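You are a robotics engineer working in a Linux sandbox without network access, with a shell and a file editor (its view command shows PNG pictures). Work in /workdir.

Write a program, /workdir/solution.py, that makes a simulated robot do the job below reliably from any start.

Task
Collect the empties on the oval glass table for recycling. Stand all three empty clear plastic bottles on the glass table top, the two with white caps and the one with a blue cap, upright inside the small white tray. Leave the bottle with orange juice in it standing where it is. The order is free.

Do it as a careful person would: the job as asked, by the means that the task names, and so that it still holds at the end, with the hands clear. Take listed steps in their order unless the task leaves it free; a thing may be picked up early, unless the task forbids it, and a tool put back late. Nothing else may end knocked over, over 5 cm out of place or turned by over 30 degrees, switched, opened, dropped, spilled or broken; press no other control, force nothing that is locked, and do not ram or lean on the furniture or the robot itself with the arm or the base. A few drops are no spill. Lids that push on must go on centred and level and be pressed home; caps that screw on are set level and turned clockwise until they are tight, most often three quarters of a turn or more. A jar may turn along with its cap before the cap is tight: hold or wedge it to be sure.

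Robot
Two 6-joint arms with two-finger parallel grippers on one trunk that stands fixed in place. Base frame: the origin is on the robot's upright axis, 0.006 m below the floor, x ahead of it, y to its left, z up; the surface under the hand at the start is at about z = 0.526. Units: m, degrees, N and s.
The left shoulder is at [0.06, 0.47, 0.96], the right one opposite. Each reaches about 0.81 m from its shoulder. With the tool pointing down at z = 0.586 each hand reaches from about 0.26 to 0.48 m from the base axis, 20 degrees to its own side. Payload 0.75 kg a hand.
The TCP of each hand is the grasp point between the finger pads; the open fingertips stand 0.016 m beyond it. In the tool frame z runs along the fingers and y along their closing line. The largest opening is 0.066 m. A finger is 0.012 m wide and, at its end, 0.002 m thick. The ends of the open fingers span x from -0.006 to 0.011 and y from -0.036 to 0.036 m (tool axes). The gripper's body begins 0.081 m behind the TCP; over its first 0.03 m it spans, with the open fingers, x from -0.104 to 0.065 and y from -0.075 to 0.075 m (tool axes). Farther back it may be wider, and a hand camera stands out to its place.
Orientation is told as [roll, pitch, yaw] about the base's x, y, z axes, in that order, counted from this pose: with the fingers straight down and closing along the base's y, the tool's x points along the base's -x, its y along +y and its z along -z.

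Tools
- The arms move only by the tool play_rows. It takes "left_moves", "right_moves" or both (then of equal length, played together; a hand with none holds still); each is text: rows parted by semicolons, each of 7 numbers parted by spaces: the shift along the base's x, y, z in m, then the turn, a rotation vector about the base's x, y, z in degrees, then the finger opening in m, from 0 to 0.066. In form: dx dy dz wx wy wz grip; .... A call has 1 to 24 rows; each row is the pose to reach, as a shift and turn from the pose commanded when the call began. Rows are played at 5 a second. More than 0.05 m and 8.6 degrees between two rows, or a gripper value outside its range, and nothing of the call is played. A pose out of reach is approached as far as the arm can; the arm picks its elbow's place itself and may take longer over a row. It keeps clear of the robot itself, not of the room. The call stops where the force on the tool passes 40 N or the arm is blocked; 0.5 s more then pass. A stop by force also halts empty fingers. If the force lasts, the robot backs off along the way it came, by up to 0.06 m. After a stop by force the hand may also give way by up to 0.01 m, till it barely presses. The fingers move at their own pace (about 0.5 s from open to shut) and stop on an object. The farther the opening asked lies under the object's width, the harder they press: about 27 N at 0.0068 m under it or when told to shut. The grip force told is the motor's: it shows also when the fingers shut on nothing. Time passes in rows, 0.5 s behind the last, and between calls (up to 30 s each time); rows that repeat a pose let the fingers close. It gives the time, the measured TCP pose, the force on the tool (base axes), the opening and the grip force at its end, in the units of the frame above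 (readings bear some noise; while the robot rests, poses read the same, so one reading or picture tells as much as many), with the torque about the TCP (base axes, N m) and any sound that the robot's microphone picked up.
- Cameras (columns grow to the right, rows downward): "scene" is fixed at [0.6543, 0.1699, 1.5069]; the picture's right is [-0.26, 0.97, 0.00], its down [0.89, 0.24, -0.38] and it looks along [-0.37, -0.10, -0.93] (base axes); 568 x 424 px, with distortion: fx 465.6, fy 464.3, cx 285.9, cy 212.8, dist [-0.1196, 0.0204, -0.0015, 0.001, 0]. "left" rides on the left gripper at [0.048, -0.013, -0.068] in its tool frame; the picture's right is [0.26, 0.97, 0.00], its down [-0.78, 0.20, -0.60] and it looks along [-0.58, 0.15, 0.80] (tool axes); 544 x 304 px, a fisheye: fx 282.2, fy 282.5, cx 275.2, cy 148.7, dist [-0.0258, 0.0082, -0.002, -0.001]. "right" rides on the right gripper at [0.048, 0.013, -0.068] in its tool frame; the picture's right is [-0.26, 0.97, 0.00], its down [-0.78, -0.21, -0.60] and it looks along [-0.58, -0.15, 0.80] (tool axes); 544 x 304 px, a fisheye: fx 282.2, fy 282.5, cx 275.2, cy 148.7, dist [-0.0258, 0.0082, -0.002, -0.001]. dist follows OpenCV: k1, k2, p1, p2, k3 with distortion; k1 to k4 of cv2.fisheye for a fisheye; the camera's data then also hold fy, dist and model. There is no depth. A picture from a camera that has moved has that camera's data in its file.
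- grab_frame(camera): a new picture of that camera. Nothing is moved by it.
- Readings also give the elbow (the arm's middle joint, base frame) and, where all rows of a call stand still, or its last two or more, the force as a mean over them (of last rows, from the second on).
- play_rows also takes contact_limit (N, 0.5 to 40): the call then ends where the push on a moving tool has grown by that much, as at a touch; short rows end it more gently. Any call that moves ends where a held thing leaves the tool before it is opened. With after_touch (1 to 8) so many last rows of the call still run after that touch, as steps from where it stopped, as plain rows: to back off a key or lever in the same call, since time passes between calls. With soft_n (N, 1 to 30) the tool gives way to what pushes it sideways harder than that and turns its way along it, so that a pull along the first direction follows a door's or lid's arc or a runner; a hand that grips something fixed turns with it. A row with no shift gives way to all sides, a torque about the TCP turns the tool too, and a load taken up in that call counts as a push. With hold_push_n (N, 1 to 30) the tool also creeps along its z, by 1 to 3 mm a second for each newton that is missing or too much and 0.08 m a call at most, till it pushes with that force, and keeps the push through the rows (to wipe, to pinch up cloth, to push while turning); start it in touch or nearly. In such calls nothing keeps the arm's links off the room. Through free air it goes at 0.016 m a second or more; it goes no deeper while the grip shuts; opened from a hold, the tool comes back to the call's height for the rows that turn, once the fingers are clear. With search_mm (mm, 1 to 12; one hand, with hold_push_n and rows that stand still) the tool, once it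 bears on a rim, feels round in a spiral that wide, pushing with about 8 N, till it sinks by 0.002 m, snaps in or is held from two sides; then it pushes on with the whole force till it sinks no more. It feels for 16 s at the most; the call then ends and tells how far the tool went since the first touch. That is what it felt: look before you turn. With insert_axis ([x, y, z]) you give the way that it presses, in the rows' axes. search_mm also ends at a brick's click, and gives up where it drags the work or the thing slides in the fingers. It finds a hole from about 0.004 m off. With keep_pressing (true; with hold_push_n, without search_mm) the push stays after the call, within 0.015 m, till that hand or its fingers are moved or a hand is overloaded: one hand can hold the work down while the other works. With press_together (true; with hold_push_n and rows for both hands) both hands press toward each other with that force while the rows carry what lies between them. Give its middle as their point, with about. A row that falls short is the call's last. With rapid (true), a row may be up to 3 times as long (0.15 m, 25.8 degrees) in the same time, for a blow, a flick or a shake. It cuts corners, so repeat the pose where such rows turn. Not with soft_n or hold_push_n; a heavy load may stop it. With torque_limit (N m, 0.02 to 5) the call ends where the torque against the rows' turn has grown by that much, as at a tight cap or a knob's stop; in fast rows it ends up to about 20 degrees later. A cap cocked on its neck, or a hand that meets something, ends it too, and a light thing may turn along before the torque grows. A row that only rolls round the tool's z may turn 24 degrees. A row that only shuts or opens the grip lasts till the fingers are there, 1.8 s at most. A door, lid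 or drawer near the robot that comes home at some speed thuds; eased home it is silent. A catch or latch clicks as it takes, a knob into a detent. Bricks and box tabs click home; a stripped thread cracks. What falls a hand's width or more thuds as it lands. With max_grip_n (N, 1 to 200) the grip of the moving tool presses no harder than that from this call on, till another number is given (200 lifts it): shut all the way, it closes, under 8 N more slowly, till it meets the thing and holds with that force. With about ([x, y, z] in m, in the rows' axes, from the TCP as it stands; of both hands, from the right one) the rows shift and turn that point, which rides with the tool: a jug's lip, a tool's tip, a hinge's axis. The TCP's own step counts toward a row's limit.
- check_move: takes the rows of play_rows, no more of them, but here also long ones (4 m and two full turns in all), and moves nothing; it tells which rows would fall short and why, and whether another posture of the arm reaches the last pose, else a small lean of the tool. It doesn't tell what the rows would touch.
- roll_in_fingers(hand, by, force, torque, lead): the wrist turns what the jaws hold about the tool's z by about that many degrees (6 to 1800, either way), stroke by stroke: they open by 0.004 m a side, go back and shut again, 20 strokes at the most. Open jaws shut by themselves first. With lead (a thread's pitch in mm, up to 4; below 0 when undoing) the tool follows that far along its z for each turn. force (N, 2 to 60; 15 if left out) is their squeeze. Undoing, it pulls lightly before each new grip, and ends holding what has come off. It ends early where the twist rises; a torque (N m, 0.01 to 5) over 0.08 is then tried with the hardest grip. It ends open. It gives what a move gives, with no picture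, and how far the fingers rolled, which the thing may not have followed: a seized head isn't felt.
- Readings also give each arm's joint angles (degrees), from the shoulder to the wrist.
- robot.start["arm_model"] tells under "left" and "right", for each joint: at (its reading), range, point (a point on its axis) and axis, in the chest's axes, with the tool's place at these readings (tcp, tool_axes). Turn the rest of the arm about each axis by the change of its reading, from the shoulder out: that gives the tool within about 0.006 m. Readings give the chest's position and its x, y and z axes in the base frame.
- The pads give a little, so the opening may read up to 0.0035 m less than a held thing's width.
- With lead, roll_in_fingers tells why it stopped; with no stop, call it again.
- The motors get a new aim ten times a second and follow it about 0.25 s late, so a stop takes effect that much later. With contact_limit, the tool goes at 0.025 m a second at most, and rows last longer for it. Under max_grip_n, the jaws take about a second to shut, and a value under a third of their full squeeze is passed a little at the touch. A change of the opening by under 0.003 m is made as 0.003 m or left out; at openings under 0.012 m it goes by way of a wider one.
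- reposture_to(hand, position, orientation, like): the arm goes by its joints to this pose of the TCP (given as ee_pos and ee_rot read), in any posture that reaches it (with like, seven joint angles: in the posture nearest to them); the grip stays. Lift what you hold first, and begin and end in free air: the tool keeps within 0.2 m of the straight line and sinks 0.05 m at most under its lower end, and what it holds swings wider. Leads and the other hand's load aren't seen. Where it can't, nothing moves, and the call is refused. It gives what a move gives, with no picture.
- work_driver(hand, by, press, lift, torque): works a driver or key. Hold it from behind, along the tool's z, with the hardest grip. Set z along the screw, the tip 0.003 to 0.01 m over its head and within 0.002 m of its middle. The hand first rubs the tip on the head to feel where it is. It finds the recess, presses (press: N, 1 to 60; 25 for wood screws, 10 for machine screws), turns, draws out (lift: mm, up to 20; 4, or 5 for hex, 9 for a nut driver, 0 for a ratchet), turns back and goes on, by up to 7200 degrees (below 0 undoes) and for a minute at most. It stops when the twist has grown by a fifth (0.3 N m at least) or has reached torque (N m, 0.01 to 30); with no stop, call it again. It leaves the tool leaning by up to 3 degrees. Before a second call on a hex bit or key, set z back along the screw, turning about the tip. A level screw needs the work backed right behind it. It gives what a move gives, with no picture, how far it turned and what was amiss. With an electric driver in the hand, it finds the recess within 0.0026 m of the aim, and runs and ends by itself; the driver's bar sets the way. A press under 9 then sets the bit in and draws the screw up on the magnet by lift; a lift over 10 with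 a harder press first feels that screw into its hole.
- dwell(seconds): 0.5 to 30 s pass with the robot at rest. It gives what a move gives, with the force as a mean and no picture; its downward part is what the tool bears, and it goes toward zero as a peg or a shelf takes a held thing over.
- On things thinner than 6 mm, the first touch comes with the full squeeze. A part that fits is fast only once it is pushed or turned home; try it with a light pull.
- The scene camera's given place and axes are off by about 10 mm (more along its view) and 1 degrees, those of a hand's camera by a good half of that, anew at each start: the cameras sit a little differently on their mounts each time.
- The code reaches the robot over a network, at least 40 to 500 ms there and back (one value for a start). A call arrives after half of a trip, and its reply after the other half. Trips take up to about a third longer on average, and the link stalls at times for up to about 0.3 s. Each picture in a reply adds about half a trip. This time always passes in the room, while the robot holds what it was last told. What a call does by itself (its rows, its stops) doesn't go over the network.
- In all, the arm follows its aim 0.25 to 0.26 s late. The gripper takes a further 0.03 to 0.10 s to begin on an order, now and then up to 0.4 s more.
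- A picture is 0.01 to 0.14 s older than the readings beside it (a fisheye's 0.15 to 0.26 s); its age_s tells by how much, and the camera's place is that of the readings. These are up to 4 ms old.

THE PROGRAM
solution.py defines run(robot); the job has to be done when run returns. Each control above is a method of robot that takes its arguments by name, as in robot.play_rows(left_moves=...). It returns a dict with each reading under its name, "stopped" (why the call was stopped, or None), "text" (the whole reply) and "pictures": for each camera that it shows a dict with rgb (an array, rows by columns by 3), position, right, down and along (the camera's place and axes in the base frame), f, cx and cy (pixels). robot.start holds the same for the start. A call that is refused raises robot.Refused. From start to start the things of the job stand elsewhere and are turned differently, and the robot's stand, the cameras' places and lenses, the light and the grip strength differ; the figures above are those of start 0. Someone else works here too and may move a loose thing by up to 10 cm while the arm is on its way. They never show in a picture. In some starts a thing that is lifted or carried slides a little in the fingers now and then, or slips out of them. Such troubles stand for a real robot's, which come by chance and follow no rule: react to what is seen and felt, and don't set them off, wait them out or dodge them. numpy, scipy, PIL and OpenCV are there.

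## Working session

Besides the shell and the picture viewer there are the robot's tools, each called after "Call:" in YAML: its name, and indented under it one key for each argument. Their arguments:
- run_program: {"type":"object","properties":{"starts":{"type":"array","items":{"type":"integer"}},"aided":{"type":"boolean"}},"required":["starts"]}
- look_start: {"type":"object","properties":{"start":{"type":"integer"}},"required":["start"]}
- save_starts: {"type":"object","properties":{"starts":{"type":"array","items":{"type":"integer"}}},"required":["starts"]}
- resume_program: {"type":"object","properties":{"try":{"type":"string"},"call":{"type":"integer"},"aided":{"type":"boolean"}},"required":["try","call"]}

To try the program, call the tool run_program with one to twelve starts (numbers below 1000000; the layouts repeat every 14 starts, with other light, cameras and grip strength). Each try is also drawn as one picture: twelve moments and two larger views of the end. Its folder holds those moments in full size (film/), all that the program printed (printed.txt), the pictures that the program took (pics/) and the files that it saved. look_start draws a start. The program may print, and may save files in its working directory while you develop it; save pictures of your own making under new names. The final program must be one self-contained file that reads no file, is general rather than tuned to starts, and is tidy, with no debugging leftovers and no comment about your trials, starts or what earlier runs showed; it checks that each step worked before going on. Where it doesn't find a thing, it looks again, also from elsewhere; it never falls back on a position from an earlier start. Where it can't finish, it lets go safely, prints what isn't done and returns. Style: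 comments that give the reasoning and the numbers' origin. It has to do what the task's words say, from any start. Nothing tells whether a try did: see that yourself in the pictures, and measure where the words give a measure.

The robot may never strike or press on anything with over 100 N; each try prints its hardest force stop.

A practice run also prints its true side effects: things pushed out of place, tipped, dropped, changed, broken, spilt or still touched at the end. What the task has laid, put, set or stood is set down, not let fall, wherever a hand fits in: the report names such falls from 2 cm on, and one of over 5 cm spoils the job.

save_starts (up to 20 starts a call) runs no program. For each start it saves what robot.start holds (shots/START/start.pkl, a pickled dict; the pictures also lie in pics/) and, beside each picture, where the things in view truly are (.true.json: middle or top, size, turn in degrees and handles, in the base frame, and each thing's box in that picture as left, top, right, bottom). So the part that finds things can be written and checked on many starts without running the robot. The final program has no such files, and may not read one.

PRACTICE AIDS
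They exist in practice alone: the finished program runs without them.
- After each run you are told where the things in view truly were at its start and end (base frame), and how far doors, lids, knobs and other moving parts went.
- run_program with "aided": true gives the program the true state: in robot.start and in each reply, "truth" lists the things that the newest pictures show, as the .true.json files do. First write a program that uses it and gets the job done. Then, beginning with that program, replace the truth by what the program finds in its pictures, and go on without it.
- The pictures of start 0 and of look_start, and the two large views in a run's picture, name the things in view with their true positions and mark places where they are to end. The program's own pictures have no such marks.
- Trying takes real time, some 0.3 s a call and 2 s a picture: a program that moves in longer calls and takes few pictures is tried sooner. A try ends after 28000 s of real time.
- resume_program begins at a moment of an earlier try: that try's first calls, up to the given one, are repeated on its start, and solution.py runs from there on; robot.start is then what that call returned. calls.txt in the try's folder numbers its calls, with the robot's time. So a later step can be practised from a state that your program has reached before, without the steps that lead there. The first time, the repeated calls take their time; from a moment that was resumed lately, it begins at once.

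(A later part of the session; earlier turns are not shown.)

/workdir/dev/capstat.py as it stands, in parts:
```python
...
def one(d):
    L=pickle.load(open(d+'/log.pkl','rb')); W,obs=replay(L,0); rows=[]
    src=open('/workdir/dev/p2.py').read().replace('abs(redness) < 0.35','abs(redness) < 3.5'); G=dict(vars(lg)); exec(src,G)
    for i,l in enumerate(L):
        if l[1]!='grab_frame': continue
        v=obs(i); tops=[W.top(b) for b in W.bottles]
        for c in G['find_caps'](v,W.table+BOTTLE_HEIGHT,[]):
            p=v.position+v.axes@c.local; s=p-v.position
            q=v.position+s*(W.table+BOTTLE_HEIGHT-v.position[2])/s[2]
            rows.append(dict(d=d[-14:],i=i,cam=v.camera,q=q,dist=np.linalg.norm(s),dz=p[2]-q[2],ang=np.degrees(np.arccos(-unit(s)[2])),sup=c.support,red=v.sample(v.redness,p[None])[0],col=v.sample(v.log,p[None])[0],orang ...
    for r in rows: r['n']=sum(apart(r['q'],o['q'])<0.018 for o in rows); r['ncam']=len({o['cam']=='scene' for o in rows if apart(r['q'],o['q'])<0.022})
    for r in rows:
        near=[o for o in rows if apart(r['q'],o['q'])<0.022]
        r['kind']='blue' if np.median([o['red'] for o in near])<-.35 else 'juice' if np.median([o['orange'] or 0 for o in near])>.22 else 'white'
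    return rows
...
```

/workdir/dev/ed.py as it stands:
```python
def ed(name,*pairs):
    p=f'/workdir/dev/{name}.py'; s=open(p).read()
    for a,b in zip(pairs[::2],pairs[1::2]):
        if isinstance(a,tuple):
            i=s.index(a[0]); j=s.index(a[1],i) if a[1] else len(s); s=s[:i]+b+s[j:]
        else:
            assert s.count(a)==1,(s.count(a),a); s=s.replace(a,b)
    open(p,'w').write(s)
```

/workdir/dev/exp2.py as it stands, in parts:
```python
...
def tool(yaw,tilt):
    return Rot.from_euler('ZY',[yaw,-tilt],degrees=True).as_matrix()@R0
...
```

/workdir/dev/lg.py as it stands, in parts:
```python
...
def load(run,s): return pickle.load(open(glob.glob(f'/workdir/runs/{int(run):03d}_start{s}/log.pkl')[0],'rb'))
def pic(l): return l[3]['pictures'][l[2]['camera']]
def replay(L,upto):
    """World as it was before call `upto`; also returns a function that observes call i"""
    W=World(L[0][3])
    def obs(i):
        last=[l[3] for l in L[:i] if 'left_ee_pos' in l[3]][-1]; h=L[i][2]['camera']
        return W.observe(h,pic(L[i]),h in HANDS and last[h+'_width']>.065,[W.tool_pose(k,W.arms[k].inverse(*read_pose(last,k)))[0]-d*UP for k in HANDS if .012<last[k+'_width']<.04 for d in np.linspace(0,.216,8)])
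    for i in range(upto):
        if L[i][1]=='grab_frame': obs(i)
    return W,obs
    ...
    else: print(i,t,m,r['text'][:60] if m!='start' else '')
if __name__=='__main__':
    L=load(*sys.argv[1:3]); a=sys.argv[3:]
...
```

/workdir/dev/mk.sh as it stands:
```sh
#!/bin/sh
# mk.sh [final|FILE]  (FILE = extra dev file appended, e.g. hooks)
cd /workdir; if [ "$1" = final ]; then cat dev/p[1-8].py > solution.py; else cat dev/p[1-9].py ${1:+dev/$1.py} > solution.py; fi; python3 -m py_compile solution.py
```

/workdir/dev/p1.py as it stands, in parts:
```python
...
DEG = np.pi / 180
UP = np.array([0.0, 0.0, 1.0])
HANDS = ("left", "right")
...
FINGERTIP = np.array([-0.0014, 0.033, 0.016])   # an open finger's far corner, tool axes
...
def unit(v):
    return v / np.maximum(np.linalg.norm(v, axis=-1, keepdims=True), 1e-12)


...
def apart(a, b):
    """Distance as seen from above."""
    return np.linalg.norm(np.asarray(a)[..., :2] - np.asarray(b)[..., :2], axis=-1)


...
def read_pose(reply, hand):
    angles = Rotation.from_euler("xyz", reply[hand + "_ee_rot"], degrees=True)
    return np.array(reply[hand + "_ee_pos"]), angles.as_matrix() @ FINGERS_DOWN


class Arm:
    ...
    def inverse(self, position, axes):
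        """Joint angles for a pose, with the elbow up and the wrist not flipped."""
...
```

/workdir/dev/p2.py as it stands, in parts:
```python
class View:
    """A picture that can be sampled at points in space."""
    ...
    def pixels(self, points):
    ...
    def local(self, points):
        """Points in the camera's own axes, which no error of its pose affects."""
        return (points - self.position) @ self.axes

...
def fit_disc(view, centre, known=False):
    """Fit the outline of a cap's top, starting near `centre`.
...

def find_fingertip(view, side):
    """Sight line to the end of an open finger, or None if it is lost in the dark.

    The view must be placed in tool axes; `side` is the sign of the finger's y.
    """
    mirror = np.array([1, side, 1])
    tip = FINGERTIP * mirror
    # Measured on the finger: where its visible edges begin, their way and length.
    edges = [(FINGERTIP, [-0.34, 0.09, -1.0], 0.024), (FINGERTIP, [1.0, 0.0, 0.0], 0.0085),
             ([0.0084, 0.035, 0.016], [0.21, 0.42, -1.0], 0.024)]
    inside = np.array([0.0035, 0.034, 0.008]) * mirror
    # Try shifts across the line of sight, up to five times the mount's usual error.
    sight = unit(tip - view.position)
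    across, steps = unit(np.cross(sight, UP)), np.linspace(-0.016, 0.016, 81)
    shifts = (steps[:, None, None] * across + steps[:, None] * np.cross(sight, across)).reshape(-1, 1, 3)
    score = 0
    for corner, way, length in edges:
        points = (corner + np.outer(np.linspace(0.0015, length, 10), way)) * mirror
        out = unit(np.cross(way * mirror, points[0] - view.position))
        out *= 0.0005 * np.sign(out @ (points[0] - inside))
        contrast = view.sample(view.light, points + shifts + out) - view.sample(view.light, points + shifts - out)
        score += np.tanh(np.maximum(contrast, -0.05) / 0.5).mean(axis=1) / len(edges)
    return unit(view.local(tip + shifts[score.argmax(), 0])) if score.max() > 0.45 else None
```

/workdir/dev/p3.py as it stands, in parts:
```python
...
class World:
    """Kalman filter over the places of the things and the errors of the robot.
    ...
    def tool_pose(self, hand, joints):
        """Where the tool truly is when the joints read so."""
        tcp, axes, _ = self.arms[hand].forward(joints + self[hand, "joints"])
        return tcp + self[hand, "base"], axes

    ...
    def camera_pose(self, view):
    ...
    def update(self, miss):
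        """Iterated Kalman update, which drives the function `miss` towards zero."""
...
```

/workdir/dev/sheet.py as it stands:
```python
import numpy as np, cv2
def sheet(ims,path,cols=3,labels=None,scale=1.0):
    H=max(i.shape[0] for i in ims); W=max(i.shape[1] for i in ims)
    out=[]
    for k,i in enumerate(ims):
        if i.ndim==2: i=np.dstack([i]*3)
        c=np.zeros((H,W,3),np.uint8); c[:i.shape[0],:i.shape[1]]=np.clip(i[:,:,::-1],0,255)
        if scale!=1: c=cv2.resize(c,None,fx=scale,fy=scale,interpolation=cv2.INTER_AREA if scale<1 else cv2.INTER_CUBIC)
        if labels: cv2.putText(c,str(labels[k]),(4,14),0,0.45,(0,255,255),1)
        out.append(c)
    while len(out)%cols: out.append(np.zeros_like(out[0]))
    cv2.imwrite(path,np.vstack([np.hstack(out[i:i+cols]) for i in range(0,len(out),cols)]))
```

Call:
run_program:
  starts: [104729,217645,318211,420013,523417,611953,712331,817504,902117,950006,133337,271828]

```text
start 104729: the program ran to its end; ended at 184 s after 124 calls; force stops 0; side effects: none; picture: runs/017_start104729/film.png
truly, at the start (base frame, m): empty water bottle middle [0.555, -0.516, 0.62], turned 90.0 degrees; white tray middle [0.597, -0.168, 0.553], turned 58.0 degrees; empty water bottle middle [0.348, -0.407, 0.62], turned -24.0 degrees; empty water bottle middle [0.355, -0.088, 0.62], turned -65.0 degrees; bottle cap middle [0.355, -0.088, 0.723], turned -65.0 degrees; bottle cap middle [0.314, -0.2, 0.723], turned -163.0 degrees; bottle cap middle [0.348, -0.407, 0.723], turned -24.0 degrees; juice bottle middle [0.314, -0.2, 0.62], turned -163.0 degrees; bottle cap middle [0.555, -0.516, 0.723], turned 90.0 degrees
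truly, at the end (base frame, m): empty water bottle middle [0.608, -0.237, 0.625], turned 118.0 degrees; white tray middle [0.597, -0.168, 0.553], turned 58.0 degrees; empty water bottle middle [0.533, -0.187, 0.625], turned -6.0 degrees; empty water bottle middle [0.588, -0.107, 0.625], turned -38.0 degrees
All three empties stand in the tray.

start 217645: the program ran to its end; ended at 180 s after 119 calls; force stops 0; side effects: none; picture: runs/017_start217645/film.png
truly, at the start (base frame, m): empty water bottle middle [0.497, -0.591, 0.632], turned 33.0 degrees; white tray middle [0.637, -0.386, 0.566], turned -43.0 degrees; empty water bottle middle [0.424, -0.505, 0.632], turned 150.0 degrees; empty water bottle middle [0.456, -0.204, 0.632], turned 165.0 degrees; bottle cap middle [0.456, -0.204, 0.735], turned 165.0 degrees; bottle cap middle [0.349, -0.344, 0.735], turned -166.0 degrees; bottle cap middle [0.497, -0.591, 0.735], turned 33.0 degrees; bottle cap middle [0.424, -0.505, 0.735], turned 150.0 degrees; juice bottle middle [0.349, -0.344, 0.632], turned -166.0 degrees
truly, at the end (base frame, m): empty water bottle middle [0.637, -0.45, 0.637], turned 50.0 degrees; white tray middle [0.637, -0.386, 0.566], turned -43.0 degrees; empty water bottle middle [0.565, -0.386, 0.637], turned 165.0 degrees; empty water bottle middle [0.636, -0.319, 0.637], turned 145.0 degrees
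All three empties stand in the tray.

start 318211: the program ran to its end; ended at 342 s after 208 calls; force stops 0; side effects: none; picture: runs/017_start318211/film.png
truly, at the start (base frame, m): empty water bottle middle [0.352, 0.153, 0.628], turned 178.0 degrees; white tray middle [0.307, -0.046, 0.562], turned -2.0 degrees; empty water bottle middle [0.473, -0.075, 0.628], turned 166.0 degrees; empty water bottle middle [0.348, -0.218, 0.628], turned 88.0 degrees; bottle cap middle [0.352, 0.153, 0.731], turned 178.0 degrees; bottle cap middle [0.481, -0.227, 0.731], turned -32.0 degrees; bottle cap middle [0.348, -0.218, 0.731], turned 88.0 degrees; bottle cap middle [0.473, -0.075, 0.731], turned 166.0 degrees; juice bottle middle [0.481, -0.227, 0.628], turned -32.0 degrees; used glass middle [0.274, 0.291, 0.572], turned -2.0 degrees
truly, at the end (base frame, m): empty water bottle middle [0.359, -0.005, 0.633], turned 168.0 degrees; white tray middle [0.307, -0.046, 0.562], turned -2.0 degrees; empty water bottle middle [0.354, -0.09, 0.633], turned 175.0 degrees; empty water bottle middle [0.261, -0.005, 0.633], turned 100.0 degrees
Looking again: the cap has slid to the fingertips
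Looking again: the cap has slid to the fingertips
Looking again: stopped in row 7 (right hand): the held thing left the tool; the commanded pose is now the measured one
All three empties stand in the tray.

start 420013: the program ran to its end; ended at 269 s after 161 calls; force stops 0; side effects: none; picture: runs/017_start420013/film.png
truly, at the start (base frame, m): empty water bottle middle [0.357, -0.179, 0.619], turned -48.0 degrees; white tray middle [0.537, -0.052, 0.552], turned 0.0 degrees; empty water bottle middle [0.309, 0.005, 0.619], turned 18.0 degrees; empty water bottle middle [0.408, 0.22, 0.619], turned -71.0 degrees; bottle cap middle [0.357, -0.179, 0.722], turned -48.0 degrees; bottle cap middle [0.408, 0.22, 0.722], turned -71.0 degrees; bottle cap middle [0.298, 0.16, 0.722], turned 156.0 degrees; bottle cap middle [0.309, 0.005, 0.722], turned 18.0 degrees; used glass middle [0.566, -0.247, 0.562], turned -174.0 degrees; juice bottle middle [0.298, 0.16, 0.619], turned 156.0 degrees
truly, at the end (base frame, m): empty water bottle middle [0.487, -0.097, 0.624], turned -53.0 degrees; white tray middle [0.537, -0.052, 0.552], turned 0.0 degrees; empty water bottle middle [0.583, -0.099, 0.624], turned 6.0 degrees; empty water bottle middle [0.488, -0.01, 0.624], turned -24.0 degrees
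Looking again: the cap has slid to the fingertips
All three empties stand in the tray.

start 523417: the program ran to its end; ended at 220 s after 126 calls; force stops 0; side effects: none; picture: runs/017_start523417/film.png
truly, at the start (base frame, m): empty water bottle middle [0.357, -0.179, 0.619], turned -48.0 degrees; white tray middle [0.537, -0.052, 0.552], turned 0.0 degrees; empty water bottle middle [0.309, 0.005, 0.619], turned 18.0 degrees; empty water bottle middle [0.408, 0.22, 0.619], turned -71.0 degrees; bottle cap middle [0.357, -0.179, 0.722], turned -48.0 degrees; bottle cap middle [0.309, 0.005, 0.722], turned 18.0 degrees; bottle cap middle [0.408, 0.22, 0.722], turned -71.0 degrees; bottle cap middle [0.298, 0.16, 0.722], turned 156.0 degrees; juice bottle middle [0.298, 0.16, 0.619], turned 156.0 degrees; used glass middle [0.566, -0.247, 0.562], turned -174.0 degrees
truly, at the end (base frame, m): empty water bottle middle [0.487, -0.097, 0.624], turned -52.0 degrees; white tray middle [0.537, -0.052, 0.552], turned 0.0 degrees; empty water bottle middle [0.589, -0.099, 0.624], turned 21.0 degrees; empty water bottle middle [0.493, -0.012, 0.624], turned -23.0 degrees
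All three empties stand in the tray.

start 611953: the program ran to its end; ended at 222 s after 132 calls; force stops 0; side effects: none; picture: runs/017_start611953/film.png
truly, at the start (base frame, m): empty water bottle middle [0.357, -0.179, 0.619], turned -48.0 degrees; white tray middle [0.537, -0.052, 0.552], turned 0.0 degrees; empty water bottle middle [0.309, 0.005, 0.619], turned 18.0 degrees; empty water bottle middle [0.408, 0.22, 0.619], turned -71.0 degrees; bottle cap middle [0.357, -0.179, 0.722], turned -48.0 degrees; bottle cap middle [0.408, 0.22, 0.722], turned -71.0 degrees; bottle cap middle [0.298, 0.16, 0.722], turned 156.0 degrees; bottle cap middle [0.309, 0.005, 0.722], turned 18.0 degrees; juice bottle middle [0.298, 0.16, 0.619], turned 156.0 degrees; used glass middle [0.566, -0.247, 0.562], turned -174.0 degrees
truly, at the end (base frame, m): empty water bottle middle [0.49, -0.093, 0.624], turned -52.0 degrees; white tray middle [0.537, -0.052, 0.552], turned 0.0 degrees; empty water bottle middle [0.594, -0.089, 0.624], turned 21.0 degrees; empty water bottle middle [0.492, -0.012, 0.624], turned -25.0 degrees
All three empties stand in the tray.

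start 712331: the program ran to its end; ended at 172 s after 121 calls; force stops 0; side effects: none; picture: runs/017_start712331/film.png
truly, at the start (base frame, m): empty water bottle middle [0.549, -0.641, 0.622], turned -43.0 degrees; white tray middle [0.605, -0.274, 0.556], turned 43.0 degrees; empty water bottle middle [0.375, -0.46, 0.622], turned 14.0 degrees; empty water bottle middle [0.38, -0.152, 0.622], turned -86.0 degrees; bottle cap middle [0.38, -0.152, 0.725], turned -86.0 degrees; bottle cap middle [0.339, -0.29, 0.725], turned -168.0 degrees; juice bottle middle [0.339, -0.29, 0.622], turned -168.0 degrees; bottle cap middle [0.375, -0.46, 0.725], turned 14.0 degrees; bottle cap middle [0.549, -0.641, 0.725], turned -43.0 degrees
truly, at the end (base frame, m): empty water bottle middle [0.597, -0.342, 0.627], turned -10.0 degrees; white tray middle [0.605, -0.274, 0.556], turned 43.0 degrees; empty water bottle middle [0.537, -0.277, 0.627], turned 35.0 degrees; empty water bottle middle [0.611, -0.208, 0.627], turned -107.0 degrees
All three empties stand in the tray.

start 817504: the program ran to its end; ended at 219 s after 128 calls; force stops 0; side effects: none; picture: runs/017_start817504/film.png
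truly, at the start (base frame, m): empty water bottle middle [0.287, 0.438, 0.626], turned -104.0 degrees; white tray middle [0.273, 0.091, 0.56], turned 98.0 degrees; empty water bottle middle [0.4, 0.268, 0.626], turned 166.0 degrees; empty water bottle middle [0.443, -0.094, 0.626], turned 125.0 degrees; bottle cap middle [0.287, 0.438, 0.729], turned -104.0 degrees; bottle cap middle [0.447, 0.006, 0.729], turned -24.0 degrees; bottle cap middle [0.443, -0.094, 0.729], turned 125.0 degrees; bottle cap middle [0.4, 0.268, 0.729], turned 166.0 degrees; juice bottle middle [0.447, 0.006, 0.626], turned -24.0 degrees; used glass middle [0.181, 0.393, 0.57], turned 6.0 degrees; crumpled tissue middle [0.469, 0.686, 0.531]; pack of surface wipes middle [0.322, 0.738, 0.546], turned 21.0 degrees
truly, at the end (base frame, m): empty water bottle middle [0.318, 0.057, 0.631], turned -155.0 degrees; white tray middle [0.273, 0.091, 0.56], turned 98.0 degrees; empty water bottle middle [0.312, 0.144, 0.631], turned 145.0 degrees; empty water bottle middle [0.235, 0.039, 0.631], turned -135.0 degrees
All three empties stand in the tray.

start 902117: the program ran to its end; ended at 193 s after 130 calls; force stops 0; side effects: none; picture: runs/017_start902117/film.png
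truly, at the start (base frame, m): empty water bottle middle [0.357, -0.179, 0.619], turned -48.0 degrees; white tray middle [0.537, -0.052, 0.552], turned 0.0 degrees; empty water bottle middle [0.309, 0.005, 0.619], turned 18.0 degrees; empty water bottle middle [0.408, 0.22, 0.619], turned -71.0 degrees; bottle cap middle [0.408, 0.22, 0.722], turned -71.0 degrees; bottle cap middle [0.357, -0.179, 0.722], turned -48.0 degrees; bottle cap middle [0.298, 0.16, 0.722], turned 156.0 degrees; bottle cap middle [0.309, 0.005, 0.722], turned 18.0 degrees; juice bottle middle [0.298, 0.16, 0.619], turned 156.0 degrees; used glass middle [0.566, -0.247, 0.562], turned -174.0 degrees
truly, at the end (base frame, m): empty water bottle middle [0.484, -0.096, 0.624], turned -52.0 degrees; white tray middle [0.537, -0.052, 0.552], turned 0.0 degrees; empty water bottle middle [0.584, -0.094, 0.624], turned 21.0 degrees; empty water bottle middle [0.489, -0.005, 0.624], turned -28.0 degrees
All three empties stand in the tray.

start 950006: the program ran to its end; ended at 271 s after 169 calls; force stops 0; side effects: none; picture: runs/017_start950006/film.png
truly, at the start (base frame, m): empty water bottle middle [0.289, -0.254, 0.624], turned 50.0 degrees; white tray middle [0.518, -0.104, 0.557], turned -4.0 degrees; empty water bottle middle [0.315, -0.039, 0.624], turned 86.0 degrees; empty water bottle middle [0.374, 0.057, 0.624], turned -177.0 degrees; bottle cap middle [0.284, 0.075, 0.727], turned 156.0 degrees; bottle cap middle [0.289, -0.254, 0.727], turned 50.0 degrees; bottle cap middle [0.374, 0.057, 0.727], turned -177.0 degrees; bottle cap middle [0.315, -0.039, 0.727], turned 86.0 degrees; used glass middle [0.553, -0.345, 0.567], turned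 -174.0 degrees; juice bottle middle [0.284, 0.075, 0.624], turned 156.0 degrees
truly, at the end (base frame, m): empty water bottle middle [0.463, -0.147, 0.629], turned 45.0 degrees; white tray middle [0.518, -0.104, 0.557], turned -4.0 degrees; empty water bottle middle [0.473, -0.056, 0.629], turned 70.0 degrees; empty water bottle middle [0.57, -0.15, 0.629], turned 157.0 degrees
Looking again: the cap has slid to the fingertips
All three empties stand in the tray.

start 133337: the program ran to its end; ended at 162 s after 117 calls; force stops 0; side effects: none; picture: runs/017_start133337/film.png
truly, at the start (base frame, m): empty water bottle middle [0.498, -0.591, 0.632], turned 34.0 degrees; white tray middle [0.637, -0.385, 0.566], turned -43.0 degrees; empty water bottle middle [0.424, -0.505, 0.632], turned 150.0 degrees; empty water bottle middle [0.456, -0.204, 0.632], turned 165.0 degrees; bottle cap middle [0.456, -0.204, 0.735], turned 165.0 degrees; bottle cap middle [0.349, -0.343, 0.735], turned -166.0 degrees; juice bottle middle [0.349, -0.343, 0.632], turned -166.0 degrees; bottle cap middle [0.498, -0.591, 0.735], turned 34.0 degrees; bottle cap middle [0.424, -0.505, 0.735], turned 150.0 degrees
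truly, at the end (base frame, m): empty water bottle middle [0.567, -0.384, 0.637], turned 58.0 degrees; white tray middle [0.637, -0.385, 0.566], turned -43.0 degrees; empty water bottle middle [0.649, -0.451, 0.637], turned 162.0 degrees; empty water bottle middle [0.635, -0.319, 0.637], turned 146.0 degrees
All three empties stand in the tray.

start 271828: the program ran to its end; ended at 240 s after 127 calls; force stops 0; side effects: none; picture: runs/017_start271828/film.png
truly, at the start (base frame, m): empty water bottle middle [0.504, 0.153, 0.621], turned -147.0 degrees; white tray middle [0.342, 0.106, 0.555], turned -49.0 degrees; empty water bottle middle [0.503, -0.144, 0.621], turned -128.0 degrees; empty water bottle middle [0.254, -0.072, 0.621], turned 67.0 degrees; bottle cap middle [0.504, 0.153, 0.724], turned -147.0 degrees; bottle cap middle [0.329, -0.145, 0.724], turned -79.0 degrees; bottle cap middle [0.503, -0.144, 0.724], turned -128.0 degrees; bottle cap middle [0.254, -0.072, 0.724], turned 67.0 degrees; juice bottle middle [0.329, -0.145, 0.621], turned -79.0 degrees; used glass middle [0.569, 0.365, 0.565], turned -49.0 degrees
truly, at the end (base frame, m): empty water bottle middle [0.277, 0.111, 0.626], turned -170.0 degrees; white tray middle [0.342, 0.106, 0.555], turned -49.0 degrees; empty water bottle middle [0.342, 0.042, 0.626], turned -104.0 degrees; empty water bottle middle [0.405, 0.1, 0.626], turned 150.0 degrees
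All three empties stand in the tray.
```

```bash
cd /workdir; cat > dev/slides.py <<'E'
import sys; sys.path.insert(0,'/workdir/dev')
from lg import *
out=[]
for d in sorted(d for r in sys.argv[1:] for d in glob.glob(f'/workdir/runs/{int(r):03d}_start*')):
    L=pickle.load(open(d+'/log.pkl','rb')); W=World(L[0][3]); o=[]
    for i,l in enumerate(L):
        if l[0] in('deliver/look','take/slide/look') and l[2]['camera']!='scene':
            h=l[2]['camera']
            for k in W.blocks: W.state[W.blocks[k]]=L[i+1][4][k]
            v=View(h,pic(l)); off,mt=W.mounts[h]; tool=v.axes@mt.T; v.joints=W.arms[h].inverse(v.position-tool@off,tool); v.position,v.axes=W.camera_pose(v)
            top=W.tool_pose(h,v.joints)[0]+.009*UP
            c=max(filter(None,(fit_disc(v,top-s*UP,True) for s in (0,.007,.014,.021))),key=lambda c:c.support,default=None)
            o.append((' ' if l[0][0]=='t' else '>')+('%d'%round((top-v.position-v.axes@c.local)[2]*1e3) if c else 'None@%d'%i))
    out.append(d[23:]+':'+''.join(o))
print('; '.join(out))
E
python3 dev/slides.py 17; python3 dev/rep.py 17
```

```text
104729: 0>-1 1>1 1>0; 133337: -1>1 1>0 3>3; 217645: 1>0 0>0 1>0; 271828: 1>1 0>1 1>2; 318211: 24 13 0>7 -1>-1 0>0; 420013: 28 2>1 0>0 2>2; 523417: 0>0 1>2 0>0; 611953: 1>1 0>0 0>0; 712331: 0>0 1>1 0>0; 817504: 2>1 -3>-3 -3>-3; 902117: -1>-1 0>0 2>2; 950006: 20 -1>-1 1>1 3>2
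104729: | r10 w30.4 > dz-0 F11 | r25 w30.7 > dz2 F11 | r0 w30.6 > dz1 F10
133337: | r5 w31.9 > dz1 F8 | r0 w30.4 > dz1 F9 | r6 w29.9 > dz3 F8
217645: | r1 w30.5 > dz1 F9 | r5 w29.7 > dz0 F9 | r5 w30.0 > dz1 F8
271828: | l0 w30.7 > dz1 F11 | l10 w30.4 > dz1 F10 | r5 w30.4 > dz2 F9
318211: | r0 w32.5 > dz18 F14 | r0 w32.9 > dz8 F16 | r1 w32.9 [STOP 80 take/straight] | r1 w32.9 > dz7 F14 | r5 w33.9 > dz1 F9 | l0 w30.1 > dz1 F9
420013: | r25 w33.1 > dz21 F18 | r26 w30.8 > dz2 F11 | r5 w32.4 > dz0 F11 | l25 w30.8 > dz2 F10
523417: | r26 w30.2 > dz1 F12 | r5 w31.5 > dz2 F10 | l25 w30.9 > dz1 F10
611953: | r25 w30.0 > dz3 F12 | r5 w30.3 > dz1 F11 | l20 w30.3 > dz1 F12
712331: | r15 w30.3 > dz1 F11 | r1 w30.0 > dz1 F11 | r0 w30.3 > dz0 F10
817504: | l5 w30.1 > dz4 F14 | l0 w30.6 > dz-2 F9 | r15 w31.5 > dz-3 F10
902117: | r25 w30.6 > dz-0 F10 | r0 w30.2 > dz-0 F11 | l20 w31.2 > dz3 F10
950006: | r15 w33.5 > dz-10 F10 | r15 w31.2 > dz-0 F10 | r0 w30.4 > dz1 F11 | r5 w30.7 > dz2 F9
```

```bash
cd /workdir && python3 - <<'E'
import sys; sys.path.insert(0,'/workdir/dev')
from lg import *
for r,s in [(17,318211),(17,420013),(17,950006),(13,88871),(13,456797),(13,73340),(12,1072),(13,48213),(13,345690),(17,104729),(17,902117),(14,5003)]:
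    L=load(r,s); o=f'{s}:'
    for i,(t,m,kw,rp,st) in enumerate(L):
        if t=='take/set_fingers':
            h=[k for k in kw if 'moves' in k][0][:-6]
            seq=[l[3] for l in L[i:i+9] if l[1]=='play_rows'][:3]
            b=min(st['bottles'],key=lambda b:apart(b[1],rp[h+'_ee_pos']))
            o+=' | '+h[0]+b[0][0]+' '+' '.join('%.1f/%.0f'%(x[h+'_width']*1e3,x[h+'_gripper_force']) for x in seq)
    print(o)
E
python3 dev/lg.py 17 950006 16 42 | cut -c1-130
```

```text
318211: | rw 32.5/22 31.5/23 31.5/23 | rw 32.9/23 31.8/23 31.8/23 | rw 32.9/23 0.0/17 66.1/0 | rw 32.9/23 32.9/23 29.7/20 | rw 33.9/23 33.9/23 33.9/22 | lb 30.1/24 30.1/23 30.1/23
420013: | rw 33.1/23 31.6/24 31.6/24 | rw 30.8/22 30.8/23 30.8/23 | rb 32.4/24 32.4/23 32.4/24 | lw 30.8/24 30.8/23 30.8/24
950006: | rw 33.5/22 33.5/23 33.5/23 | rw 31.2/22 31.2/23 31.2/23 | rb 30.4/23 30.4/23 30.4/22 | rw 30.7/23 29.9/20 29.9/20
88871: | rw 31.5/22 31.6/23 31.6/23 | rb 30.7/22 30.4/22 30.4/22 | lw 30.7/22 30.7/22 30.7/22
456797: | rw 29.8/23 29.8/22 29.8/23 | rw 31.3/23 31.2/22 31.2/22 | lb 30.4/23 30.4/22 30.4/23
73340: | rw 30.6/22 30.6/22 30.6/22 | rb 30.6/22 30.1/22 30.1/22 | rw 31.3/22 0.0/2 66.0/0 | rw 31.5/22 31.5/23 31.5/23
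1072: | rw 31.1/23 31.1/23 31.1/23 | rw 31.6/23 31.4/22 31.4/22 | rb 30.6/22 30.4/22 30.4/22
48213: | rb 33.8/23 33.8/22 33.8/22 | rw 33.1/23 33.1/22 33.1/22 | rw 32.4/22 32.4/22 32.4/22
345690: | lb 33.5/23 33.5/23 33.5/23 | lw 33.5/23 33.5/23 33.5/23 | rw 31.0/22 30.6/21 30.6/21
104729: | rb 30.4/25 30.2/25 30.2/25 | rw 30.7/25 30.7/25 30.7/25 | rw 30.6/25 30.6/25 30.6/25
902117: | rw 30.6/23 30.6/24 30.6/23 | rb 30.2/23 30.2/22 30.2/23 | lw 31.2/22 30.5/20 30.5/20
5003: | rw 30.0/24 30.0/24 30.0/24 | rw 31.9/25 31.9/25 31.9/25 | lb 30.3/25 30.3/26 30.3/26
16 take/settle/straight r [0.374 0.056 0.723] [0.7, -15.4, 61.0] [2.1, 2.4, 5.4] 0.066  
17 take/look right [('w', 0.376, 0.052)] [ 0.52 -0.11  1.49]
18 take/set_fingers r [0.374 0.057 0.72 ] [0.9, -15.4, 60.9] [3.9, 6.1, 4.0] 0.0335  
19 take/straight r [0.375 0.061 0.848] [1.1, -15.3, 61.1] [0.8, 1.2, -8.5] 0.0335  
20 take/slide/look right [] [ 0.52  -0.11   1.489]
21 free_hands/put_back/straight r [0.376 0.06  0.848] [0.9, -15.0, 61.2] [0.7, 0.2, -7.3] 0.0335  
22 free_hands/put_back/carry r [0.371 0.054 0.843] [1.0, -14.8, 61.2] [14.8, 26.2, -2.6] 0.0335  
23 free_hands/put_back/set_down/settle/straight r [0.374 0.055 0.766] [0.9, -15.7, 61.1] [-0.1, -0.1, 5.4] 0.0335  
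24 free_hands/put_back/set_down/settle/straight r [0.375 0.056 0.767] [0.8, -16.0, 61.1] [-11.4, -19.4, 3.0] 0.0335  
25 free_hands/put_back/set_down/settle/straight r [0.375 0.057 0.763] [0.8, -15.7, 60.6] [-12.0, -21.3, 4.3] 0.0335  
26 free_hands/put_back/set_down/straight r [0.374 0.056 0.75 ] [0.7, -15.5, 61.1] [-1.3, -1.0, 6.2] 0.0335  
27 free_hands/put_back/set_down/touch_down r [0.374 0.055 0.746] [0.7, -15.4, 61.1] [-0.2, -1.4, 5.6] 0.0335  
28 free_hands/put_back/set_down/touch_down r [0.374 0.056 0.745] [0.7, -15.6, 61.1] [0.2, 3.3, 5.1] 0.0335  
29 free_hands/put_back/set_down/touch_down r [0.373 0.055 0.741] [0.7, -15.4, 61.1] [-3.6, -6.7, 5.1] 0.0335  
30 free_hands/put_back/set_down/touch_down r [0.373 0.055 0.74 ] [0.7, -15.5, 61.1] [-1.3, -1.6, 4.3] 0.0335  
31 free_hands/put_back/set_down/touch_down r [0.373 0.055 0.737] [0.7, -15.6, 61.1] [-0.2, 0.5, 4.9] 0.0335  
32 free_hands/put_back/set_down/touch_down r [0.373 0.054 0.733] [0.7, -15.3, 61.1] [-4.6, -6.1, 5.5] 0.0335  
33 free_hands/put_back/set_down/touch_down r [0.372 0.054 0.73 ] [0.7, -15.2, 61.1] [-5.2, -8.6, 5.5] 0.0335  
34 free_hands/put_back/set_down/touch_down r [0.372 0.053 0.726] [0.7, -14.9, 61.1] [-9.6, -16.3, 6.8] 0.0335  
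35 free_hands/put_back/set_down/touch_down r [0.372 0.053 0.723] [0.7, -14.9, 61.1] [-10.6, -16.5, 6.5] 0.0335  
36 free_hands/put_back/set_down/touch_down r [0.372 0.053 0.722] [0.7, -15.0, 61.1] [-9.7, -14.9, 6.3] 0.0335  
37 free_hands/put_back/set_down/touch_down r [0.372 0.053 0.72 ] [0.7, -15.0, 61.1] [-11.0, -17.4, 7.6] 0.0335  
38 free_hands/put_back/set_down/touch_down r [0.373 0.055 0.72 ] [0.7, -15.4, 61.1] [-10.4, -17.3, 8.5] 0.0335  
39 free_hands/put_back/set_down/touch_down r [0.374 0.057 0.72 ] [0.7, -15.7, 61.1] [-9.0, -13.9, 9.8] 0.0335  
40 free_hands/put_back/set_down/let_go/set_fingers r [0.373 0.055 0.715] [0.8, -15.4, 61.1] [-10.9, -17.3, 6.2] 0.0406  
41 free_hands/put_back/set_down/let_go/set_fingers r [0.373 0.055 0.714] [0.8, -15.3, 61.1] [-12.2, -21.2, 5.6] 0.0655  
```

```bash
cd /workdir && python3 - <<'E'
import sys; sys.path.insert(0,'/workdir/dev')
from lg import *
ims=[];lab=[]
for r,s,n in [(17,950006,2),(17,420013,1),(17,318211,3)]:
    L=load(r,s)
    for i in [i for i,l in enumerate(L) if l[0]=='take/slide/look'][:n]: ims.append(pic(L[i])['rgb']); lab.append(f'{s} {i}')
sheet(ims,'/workdir/my/a.png',2,lab)
# width against true grip depth in aided runs
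rows=[]
for d in sorted(glob.glob('/workdir/runs/01[1345]_*')):
    L=pickle.load(open(d+'/log.pkl','rb')); W=World(L[0][3])
    for i,(t,m,kw,r,st) in enumerate(L):
        if t.endswith('take/set_fingers'):
            h=[k for k in kw if 'moves' in k][0][:-6]
            for k in W.blocks: W.state[W.blocks[k]]=st[k]
            p,R=W.tool_pose(h,W.arms[h].inverse(*read_pose(r,h))); rows.append(((p[2]-W.table-.207)*1e3,r[h+'_width']*1e3))
rows=np.array(sorted(rows)); print(' '.join('%.0f:%.1f'%tuple(r) for r in rows))
E
```

```text
-4:31.0 -2:31.4 -2:31.8 -2:31.9 -2:31.9 -2:31.7 -2:31.6 -1:31.1 -1:30.4 -1:31.6 -1:30.4 -1:31.5 -1:31.5 -1:30.1 -1:31.4 -1:31.9 -1:30.7 -1:30.4 -1:31.2 -1:31.5 -1:31.3 -1:31.0 -1:30.4 -1:30.7 -1:30.2 -1:31.6 -1:30.2 -1:31.3 -1:31.0 -1:31.4 -1:30.9 -0:31.2 -0:32.1 -0:33.5 -0:31.1 -0:31.7 -0:31.4 -0:29.7 -0:30.2 -0:31.0 -0:30.6 -0:30.1 -0:30.7 -0:30.7 -0:30.0 -0:30.4 -0:30.1 -0:30.1 -0:30.0 -0:31.3 -0:31.3 0:30.7 0:30.4 0:31.0 0:30.4 0:30.9 0:30.5 0:31.0 0:31.7 0:33.1 0:30.6 0:30.3 0:31.2 0:33.8 0:30.1 0:30.7 0:30.2 0:30.4 0:30.2 0:30.6 0:30.0 1:30.6 1:31.6 1:30.4 1:30.3 1:30.9 1:30.3 1:30.1 1:30.2 1:30.3 1:30.6 1:30.4 1:29.6 1:31.0 1:30.2 1:30.7 1:30.7 1:32.4 1:30.6 1:30.0 1:30.3 1:30.6 1:30.3 1:29.8 1:30.4 1:30.3 1:31.5 1:30.2 1:30.4 1:30.2 1:30.2 1:33.5 1:29.8 1:31.3 1:31.3 1:30.9 1:30.6 1:30.8 1:30.0 1:30.1 2:29.7 2:31.0 2:30.8 2:29.9 2:29.6 2:30.4 2:30.0 3:29.5
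```

View /workdir/my/a.png

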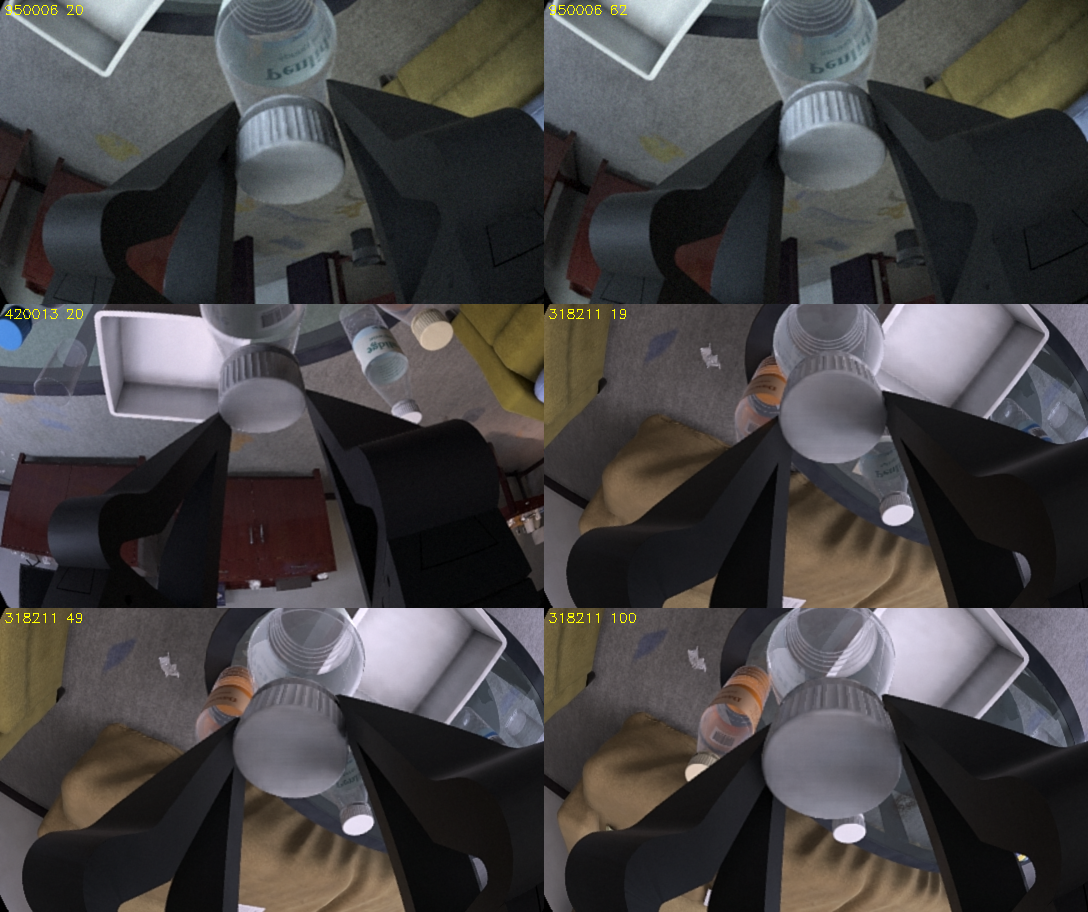

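```bash
cd /workdir; python3 - <<'E'
import sys; sys.path.insert(0,'/workdir/dev')
from lg import *
np.set_printoptions(precision=1)
ims=[];lab=[]
for r,s in [(17,318211),(17,420013),(17,950006),(13,48213),(13,345690),(13,90213),(17,712331),(14,5003),(17,817504)]:
    L=load(r,s); i=[i for i,l in enumerate(L) if l[0]=='take/set_fingers'][0]; W,obs=replay(L,i-1); j=[k for k in range(i) if L[k][1]=='grab_frame'][-1]
    v=obs(j); h=v.camera; p,R=W.tool_pose(h,v.joints); c=fit_disc(v,p+.009*UP,True)
    p2=W.tool_pose(h,W.arms[h].inverse(*read_pose(L[i][3],h)))[0]
    print(s,h,'w',L[i][3][h+'_width'],'mount',W[h][:3]*1e3,W[h][3:]/DEG,[W.tip_sightings.get((h,k)) for k in(-1,1)],'cap in tool',(v.position+v.axes@c.local-p)@R*1e3,'moved',(p2-p)@R*1e3)
    if s in (318211,48213,345690,90213):
        im=pic(L[j])['rgb'].copy()
        for k in(-1,1): cv2.circle(im,tuple(v.pixels(p+R@(FINGERTIP*[1,k,1])).round().astype(int).tolist()),2,(255,0,0),1)
        ims.append(im);lab.append(s)
sheet(ims,'/workdir/my/a.png',2,lab)
E
```

```text
318211 right w 0.0325 mount [-8.6 -1.4  9.6] [-0.3  0.  -0.6] [2, 1] cap in tool [ 1.1 -0.1 -7.1] moved [-0.7  0.3  0.5]
420013 right w 0.0331 mount [ 1.   0.7 -9.4] [-0.2 -0.  -0.4] [2, 2] cap in tool [-3.3 -0.6 -8.1] moved [ 2.5 -1.4  0.5]
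950006 right w 0.0335 mount [-3.5  2.6 -7.4] [-0.1 -0.2 -0.2] [2, 2] cap in tool [ -3.4   1.  -10. ] moved [0.4 0.5 3.2]
48213 right w 0.0338 mount [-2.2  6.4 13.2] [-0.4  0.1  0.1] [2, 1] cap in tool [-1.7  0.6 -8.7] moved [-1.2 -1.1  0.4]
345690 left w 0.0335 mount [3.8 2.4 3.8] [-0.4 -0.1  0.6] [1, 2] cap in tool [-0.8 -0.9 -7.2] moved [-1.3  0.4 -0.4]
90213 right w 0.0304 mount [ 3.5  2.4 -7. ] [-0.1  0.  -0.1] [2, 2] cap in tool [ 1.3 -0.2 -9.5] moved [-0.5 -0.3  0.1]
712331 right w 0.0303 mount [ 1.1 -5.5 -1. ] [-0.   0.2  0.2] [2, 2] cap in tool [-1.2 -1.4 -8.9] moved [-0.6  0.5  0.1]
5003 right w 0.03 mount [ 1.9  0.  -2.8] [ 0.   0.2 -0.1] [2, 2] cap in tool [-1.5 -0.4 -9.2] moved [-0.5  0.  -0.3]
817504 left w 0.0301 mount [ 4.8 -2.   4.7] [-0.3  0.5  0.4] [2, 2] cap in tool [ 0.   0.6 -8.9] moved [-1.7 -0.5 -0.3]
```

View /workdir/my/a.png

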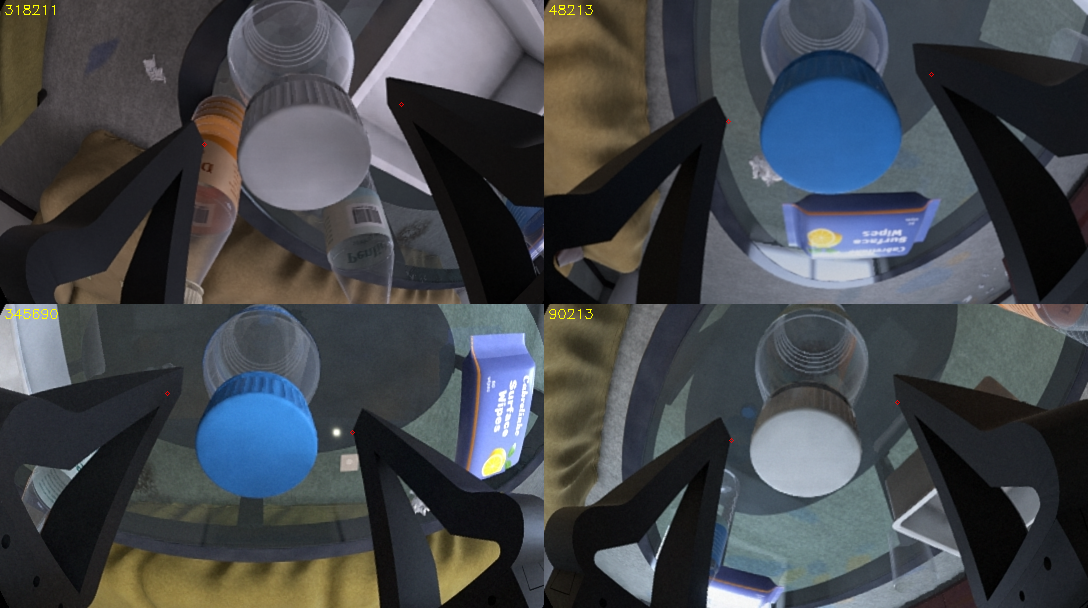

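```bash
cd /workdir; cat > dev/ttip.py <<'E'
import sys; sys.path.insert(0,'/workdir/dev')
import lg
from lg import *
from multiprocessing import Pool
src=open('/workdir/dev/p2.py').read(); src=src[src.index('def find_fingertip'):]; src=src[:src.index('    return unit(')]+'    return score, view.pixels(tip+shifts[:,0])\n'; G=dict(vars(lg)); exec(src,G)
def one(d):
    L=pickle.load(open(d+'/log.pkl','rb')); W=World(L[0][3]); res={}; last=L[0][3]
    pics=[(h,L[0][3]['pictures'][h]) for h in HANDS]
    for l in L:
        if 'left_width' in l[3]: last=l[3]
        if l[1]=='grab_frame' and l[2]['camera'] in HANDS and last[l[2]['camera']+'_width']>.065: pics.append((l[2]['camera'],pic(l)))
    for h,p in pics:
        v=View(h,p); v.position,v.axes=W.mounts[h]
        for k in(-1,1):
            sc,uv=G['find_fingertip'](v,k); res.setdefault((d[14:],h,k),[uv.astype('f4'),[]])[1].append(sc.astype('f2'))
    return {k:v for k,v in res.items() if len(v[1])>=5}
if __name__=='__main__':
    R={}
    for r in Pool(2).map(one,sorted(glob.glob('/workdir/runs/01[1-7]_*')),1): R.update(r)
    pickle.dump(R,open('/workdir/my/tips.pkl','wb'))
E
python3 dev/ttip.py; python3 - <<'E'
import pickle,numpy as np
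np.set_printoptions(precision=2,suppress=True,linewidth=170)
R=pickle.load(open('/workdir/my/tips.pkl','rb')); rows=[]; cum={n:[] for n in range(1,6)}; thr={t:[] for t in (1.0,1.3,1.6,2.0)}
for k,(uv,S) in R.items():
    S=np.array(S,float); ref=uv[S.sum(0).argmax()]
    for s in S: rows.append((s.max(),np.linalg.norm(uv[s.argmax()]-ref)))
    for n in cum: cum[n].append(np.linalg.norm(uv[S[:n].sum(0).argmax()]-ref))
    C=np.cumsum(S,0)
    for t in thr:
        n=np.argmax(C.max(1)>t); thr[t].append((n,np.linalg.norm(uv[C[n].argmax()]-ref)))
rows=np.array(rows); print(len(R))
for a in np.arange(.3,1,.1):
    e=rows[(rows[:,0]>=a)&(rows[:,0]<a+.1),1]; print('%.1f'%a,len(e),np.percentile(e,[50,90,99,100]),(e>5).sum())
for n in cum: print('first',n,np.percentile(cum[n],[50,90,99,100]),(np.array(cum[n])>5).sum())
for t in thr: a=np.array(thr[t]); print('thr',t,np.bincount(a[:,0].astype(int)),np.percentile(a[:,1],[50,90,99,100]),(a[:,1]>5).sum())
E
```

```text
196
0.3 43 [15.33 55.04 65.44 68.21] 26
0.4 91 [ 4.83 21.19 39.95 42.15] 45
0.5 243 [ 1.16 15.99 37.17 41.15] 89
0.6 386 [ 0.    3.4  17.98 54.02] 36
0.7 699 [ 0.    1.16  2.4  18.39] 2
0.8 1049 [0.   1.08 1.51 3.87] 0
0.9 933 [0.   1.13 1.5  1.62] 0
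first 1 [ 0.    1.62 55.07 68.21] 15
first 2 [ 0.    1.16 17.56 54.8 ] 11
first 3 [ 0.    1.13  5.27 14.58] 2
first 4 [ 0.    1.13 14.57 15.99] 4
first 5 [ 0.    1.13 13.64 15.99] 3
thr 1.0 [  0 182  13   1] [ 0.    1.13 13.76 15.99] 3
thr 1.3 [  0 164  25   7] [ 0.    1.14 14.57 15.99] 4
thr 1.6 [  0 118  67   6   5] [ 0.    1.13  5.27 15.99] 2
thr 2.0 [  0   0 160  28   3   5] [ 0.    1.13  5.27 14.58] 2
```

```bash
cd /workdir && cat > dev/ttip2.py <<'E'
import sys; sys.path.insert(0,'/workdir/dev')
import lg
from lg import *
from multiprocessing import Pool
src=open('/workdir/dev/p2.py').read(); src=src[src.index('def find_fingertip'):]; src=src[:src.index('        score +=')].replace('score = 0','score = []')+'        score.append(contrast)\n    return np.array(score)\n'; G=dict(vars(lg)); exec(src,G)
R=pickle.load(open('/workdir/my/tips.pkl','rb'))
V={'mean.5':lambda c:np.tanh(np.maximum(c,-.05)/.5).mean(2).mean(0),'mean.25':lambda c:np.tanh(np.maximum(c,-.05)/.25).mean(2).mean(0),
   'min.5':lambda c:np.tanh(np.maximum(c,-.05)/.5).mean(2).min(0),'geo.5':lambda c:np.maximum(np.tanh(np.maximum(c,-.05)/.5).mean(2),0).prod(0)**(1/3),
   'geoall':lambda c:np.exp(np.log(np.tanh(np.maximum(c,.01)/.5)).mean(2).mean(0))}
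def one(d):
    L=pickle.load(open(d+'/log.pkl','rb')); W=World(L[0][3]); res={}; last=L[0][3]; pics=[]
    for l in L:
        if 'left_width' in l[3]: last=l[3]
        if l[1]=='grab_frame' and l[2]['camera'] in HANDS and last[l[2]['camera']+'_width']>.065: pics.append((l[2]['camera'],pic(l)))
    for h in HANDS:
      for p in [p for a,p in pics if a==h][:4]:
        v=View(h,p); v.position,v.axes=W.mounts[h]
        for k in(-1,1):
            if (d[14:],h,k) not in R: continue
            uv,S=R[d[14:],h,k]; S=np.array(S,float); ref=uv[S[S.max(1).argmax()].argmax()]; c=G['find_fingertip'](v,k)
            res.setdefault((d[14:],h,k),[]).append([(s.max(),np.linalg.norm(uv[s.argmax()]-ref)) for s in (f(c) for f in V.values())])
    return res
if __name__=='__main__':
    A={}
    for r in Pool(2).map(one,sorted(glob.glob('/workdir/runs/01[1-7]_*')),1): A.update(r)
    A=np.array([a for a in A.values() if len(a)==4]); print(A.shape)
    for j,n in enumerate(V):
        s,e=A[:,:,j,0],A[:,:,j,1]; t=s[e>5].max()+.02
        print(n,'false',(e>5).sum(),np.sort(s[e>5])[-5:],'| with thr %.2f none in 4: %d, in 3: %d'%(t,(s.max(1)<t).sum(),(s[:,:3].max(1)<t).sum()),'err',np.percentile(e[s>t],[50,90,100]))
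E
python3 dev/ttip2.py
```

```text
(196, 4, 5, 2)
mean.5 false 55 [0.619 0.619 0.62  0.622 0.625] | with thr 0.65 none in 4: 6, in 3: 10 err [0.    1.165 3.36 ]
mean.25 false 27 [0.643 0.674 0.682 0.692 0.707] | with thr 0.73 none in 4: 2, in 3: 5 err [0.    1.172 4.545]
min.5 false 36 [0.307 0.332 0.364 0.381 0.564] | with thr 0.58 none in 4: 13, in 3: 15 err [1.048 1.489 4.392]
geo.5 false 36 [0.461 0.464 0.475 0.503 0.669] | with thr 0.69 none in 4: 12, in 3: 15 err [0.    1.163 3.36 ]
geoall false 20 [0.277 0.283 0.294 0.33  0.334] | with thr 0.35 none in 4: 1, in 3: 3 err [0.    1.166 4.545]
```

```bash
cd /workdir && python3 - <<'E'
import sys; sys.path.insert(0,'dev')
from ed import ed
ed('p2','''        score += np.tanh(np.maximum(contrast, -0.05) / 0.5).mean(axis=1) / len(edges)
    return unit(view.local(tip + shifts[score.argmax(), 0])) if score.max() > 0.45 else None''','''        score += np.log(np.tanh(np.maximum(contrast, 0.01) / 0.5)).mean(axis=1) / len(edges)
    # A geometric mean needs the whole outline: a finger's dark slot gets 0.33 at most.
    return unit(view.local(tip + shifts[score.argmax(), 0])) if np.exp(score.max()) > 0.39 else None''')
ed('p1','GRIP_HEIGHT = 0.207 ','GRIP_HEIGHT = 0.211 ')
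E
python3 - <<'E'
import sys; sys.path.insert(0,'/workdir/dev')
from lg import *
for s,i in ((950006,20),(420013,20)):
    L=load(17,s); W,obs=replay(L,i); v=obs(i); top=W.tool_pose('right',v.joints)[0]+.009*UP
    for d in (0,.007,.014,.021):
        c=fit_disc(v,top-d*UP,True); print(s,d,c and (c.support,(v.position+v.axes@c.local-top)*1e3))
E
sh dev/mk.sh
```

```text
950006 0 None
950006 0.007 (np.float64(0.6458333333333334), array([ 10.973,   9.361, -20.863]))
950006 0.014 (np.float64(0.7291666666666666), array([  9.917,   9.114, -23.876]))
950006 0.021 None
420013 0 None
420013 0.007 None
420013 0.014 None
420013 0.021 (np.float64(0.8958333333333334), array([  1.287,   0.259, -26.166]))
```

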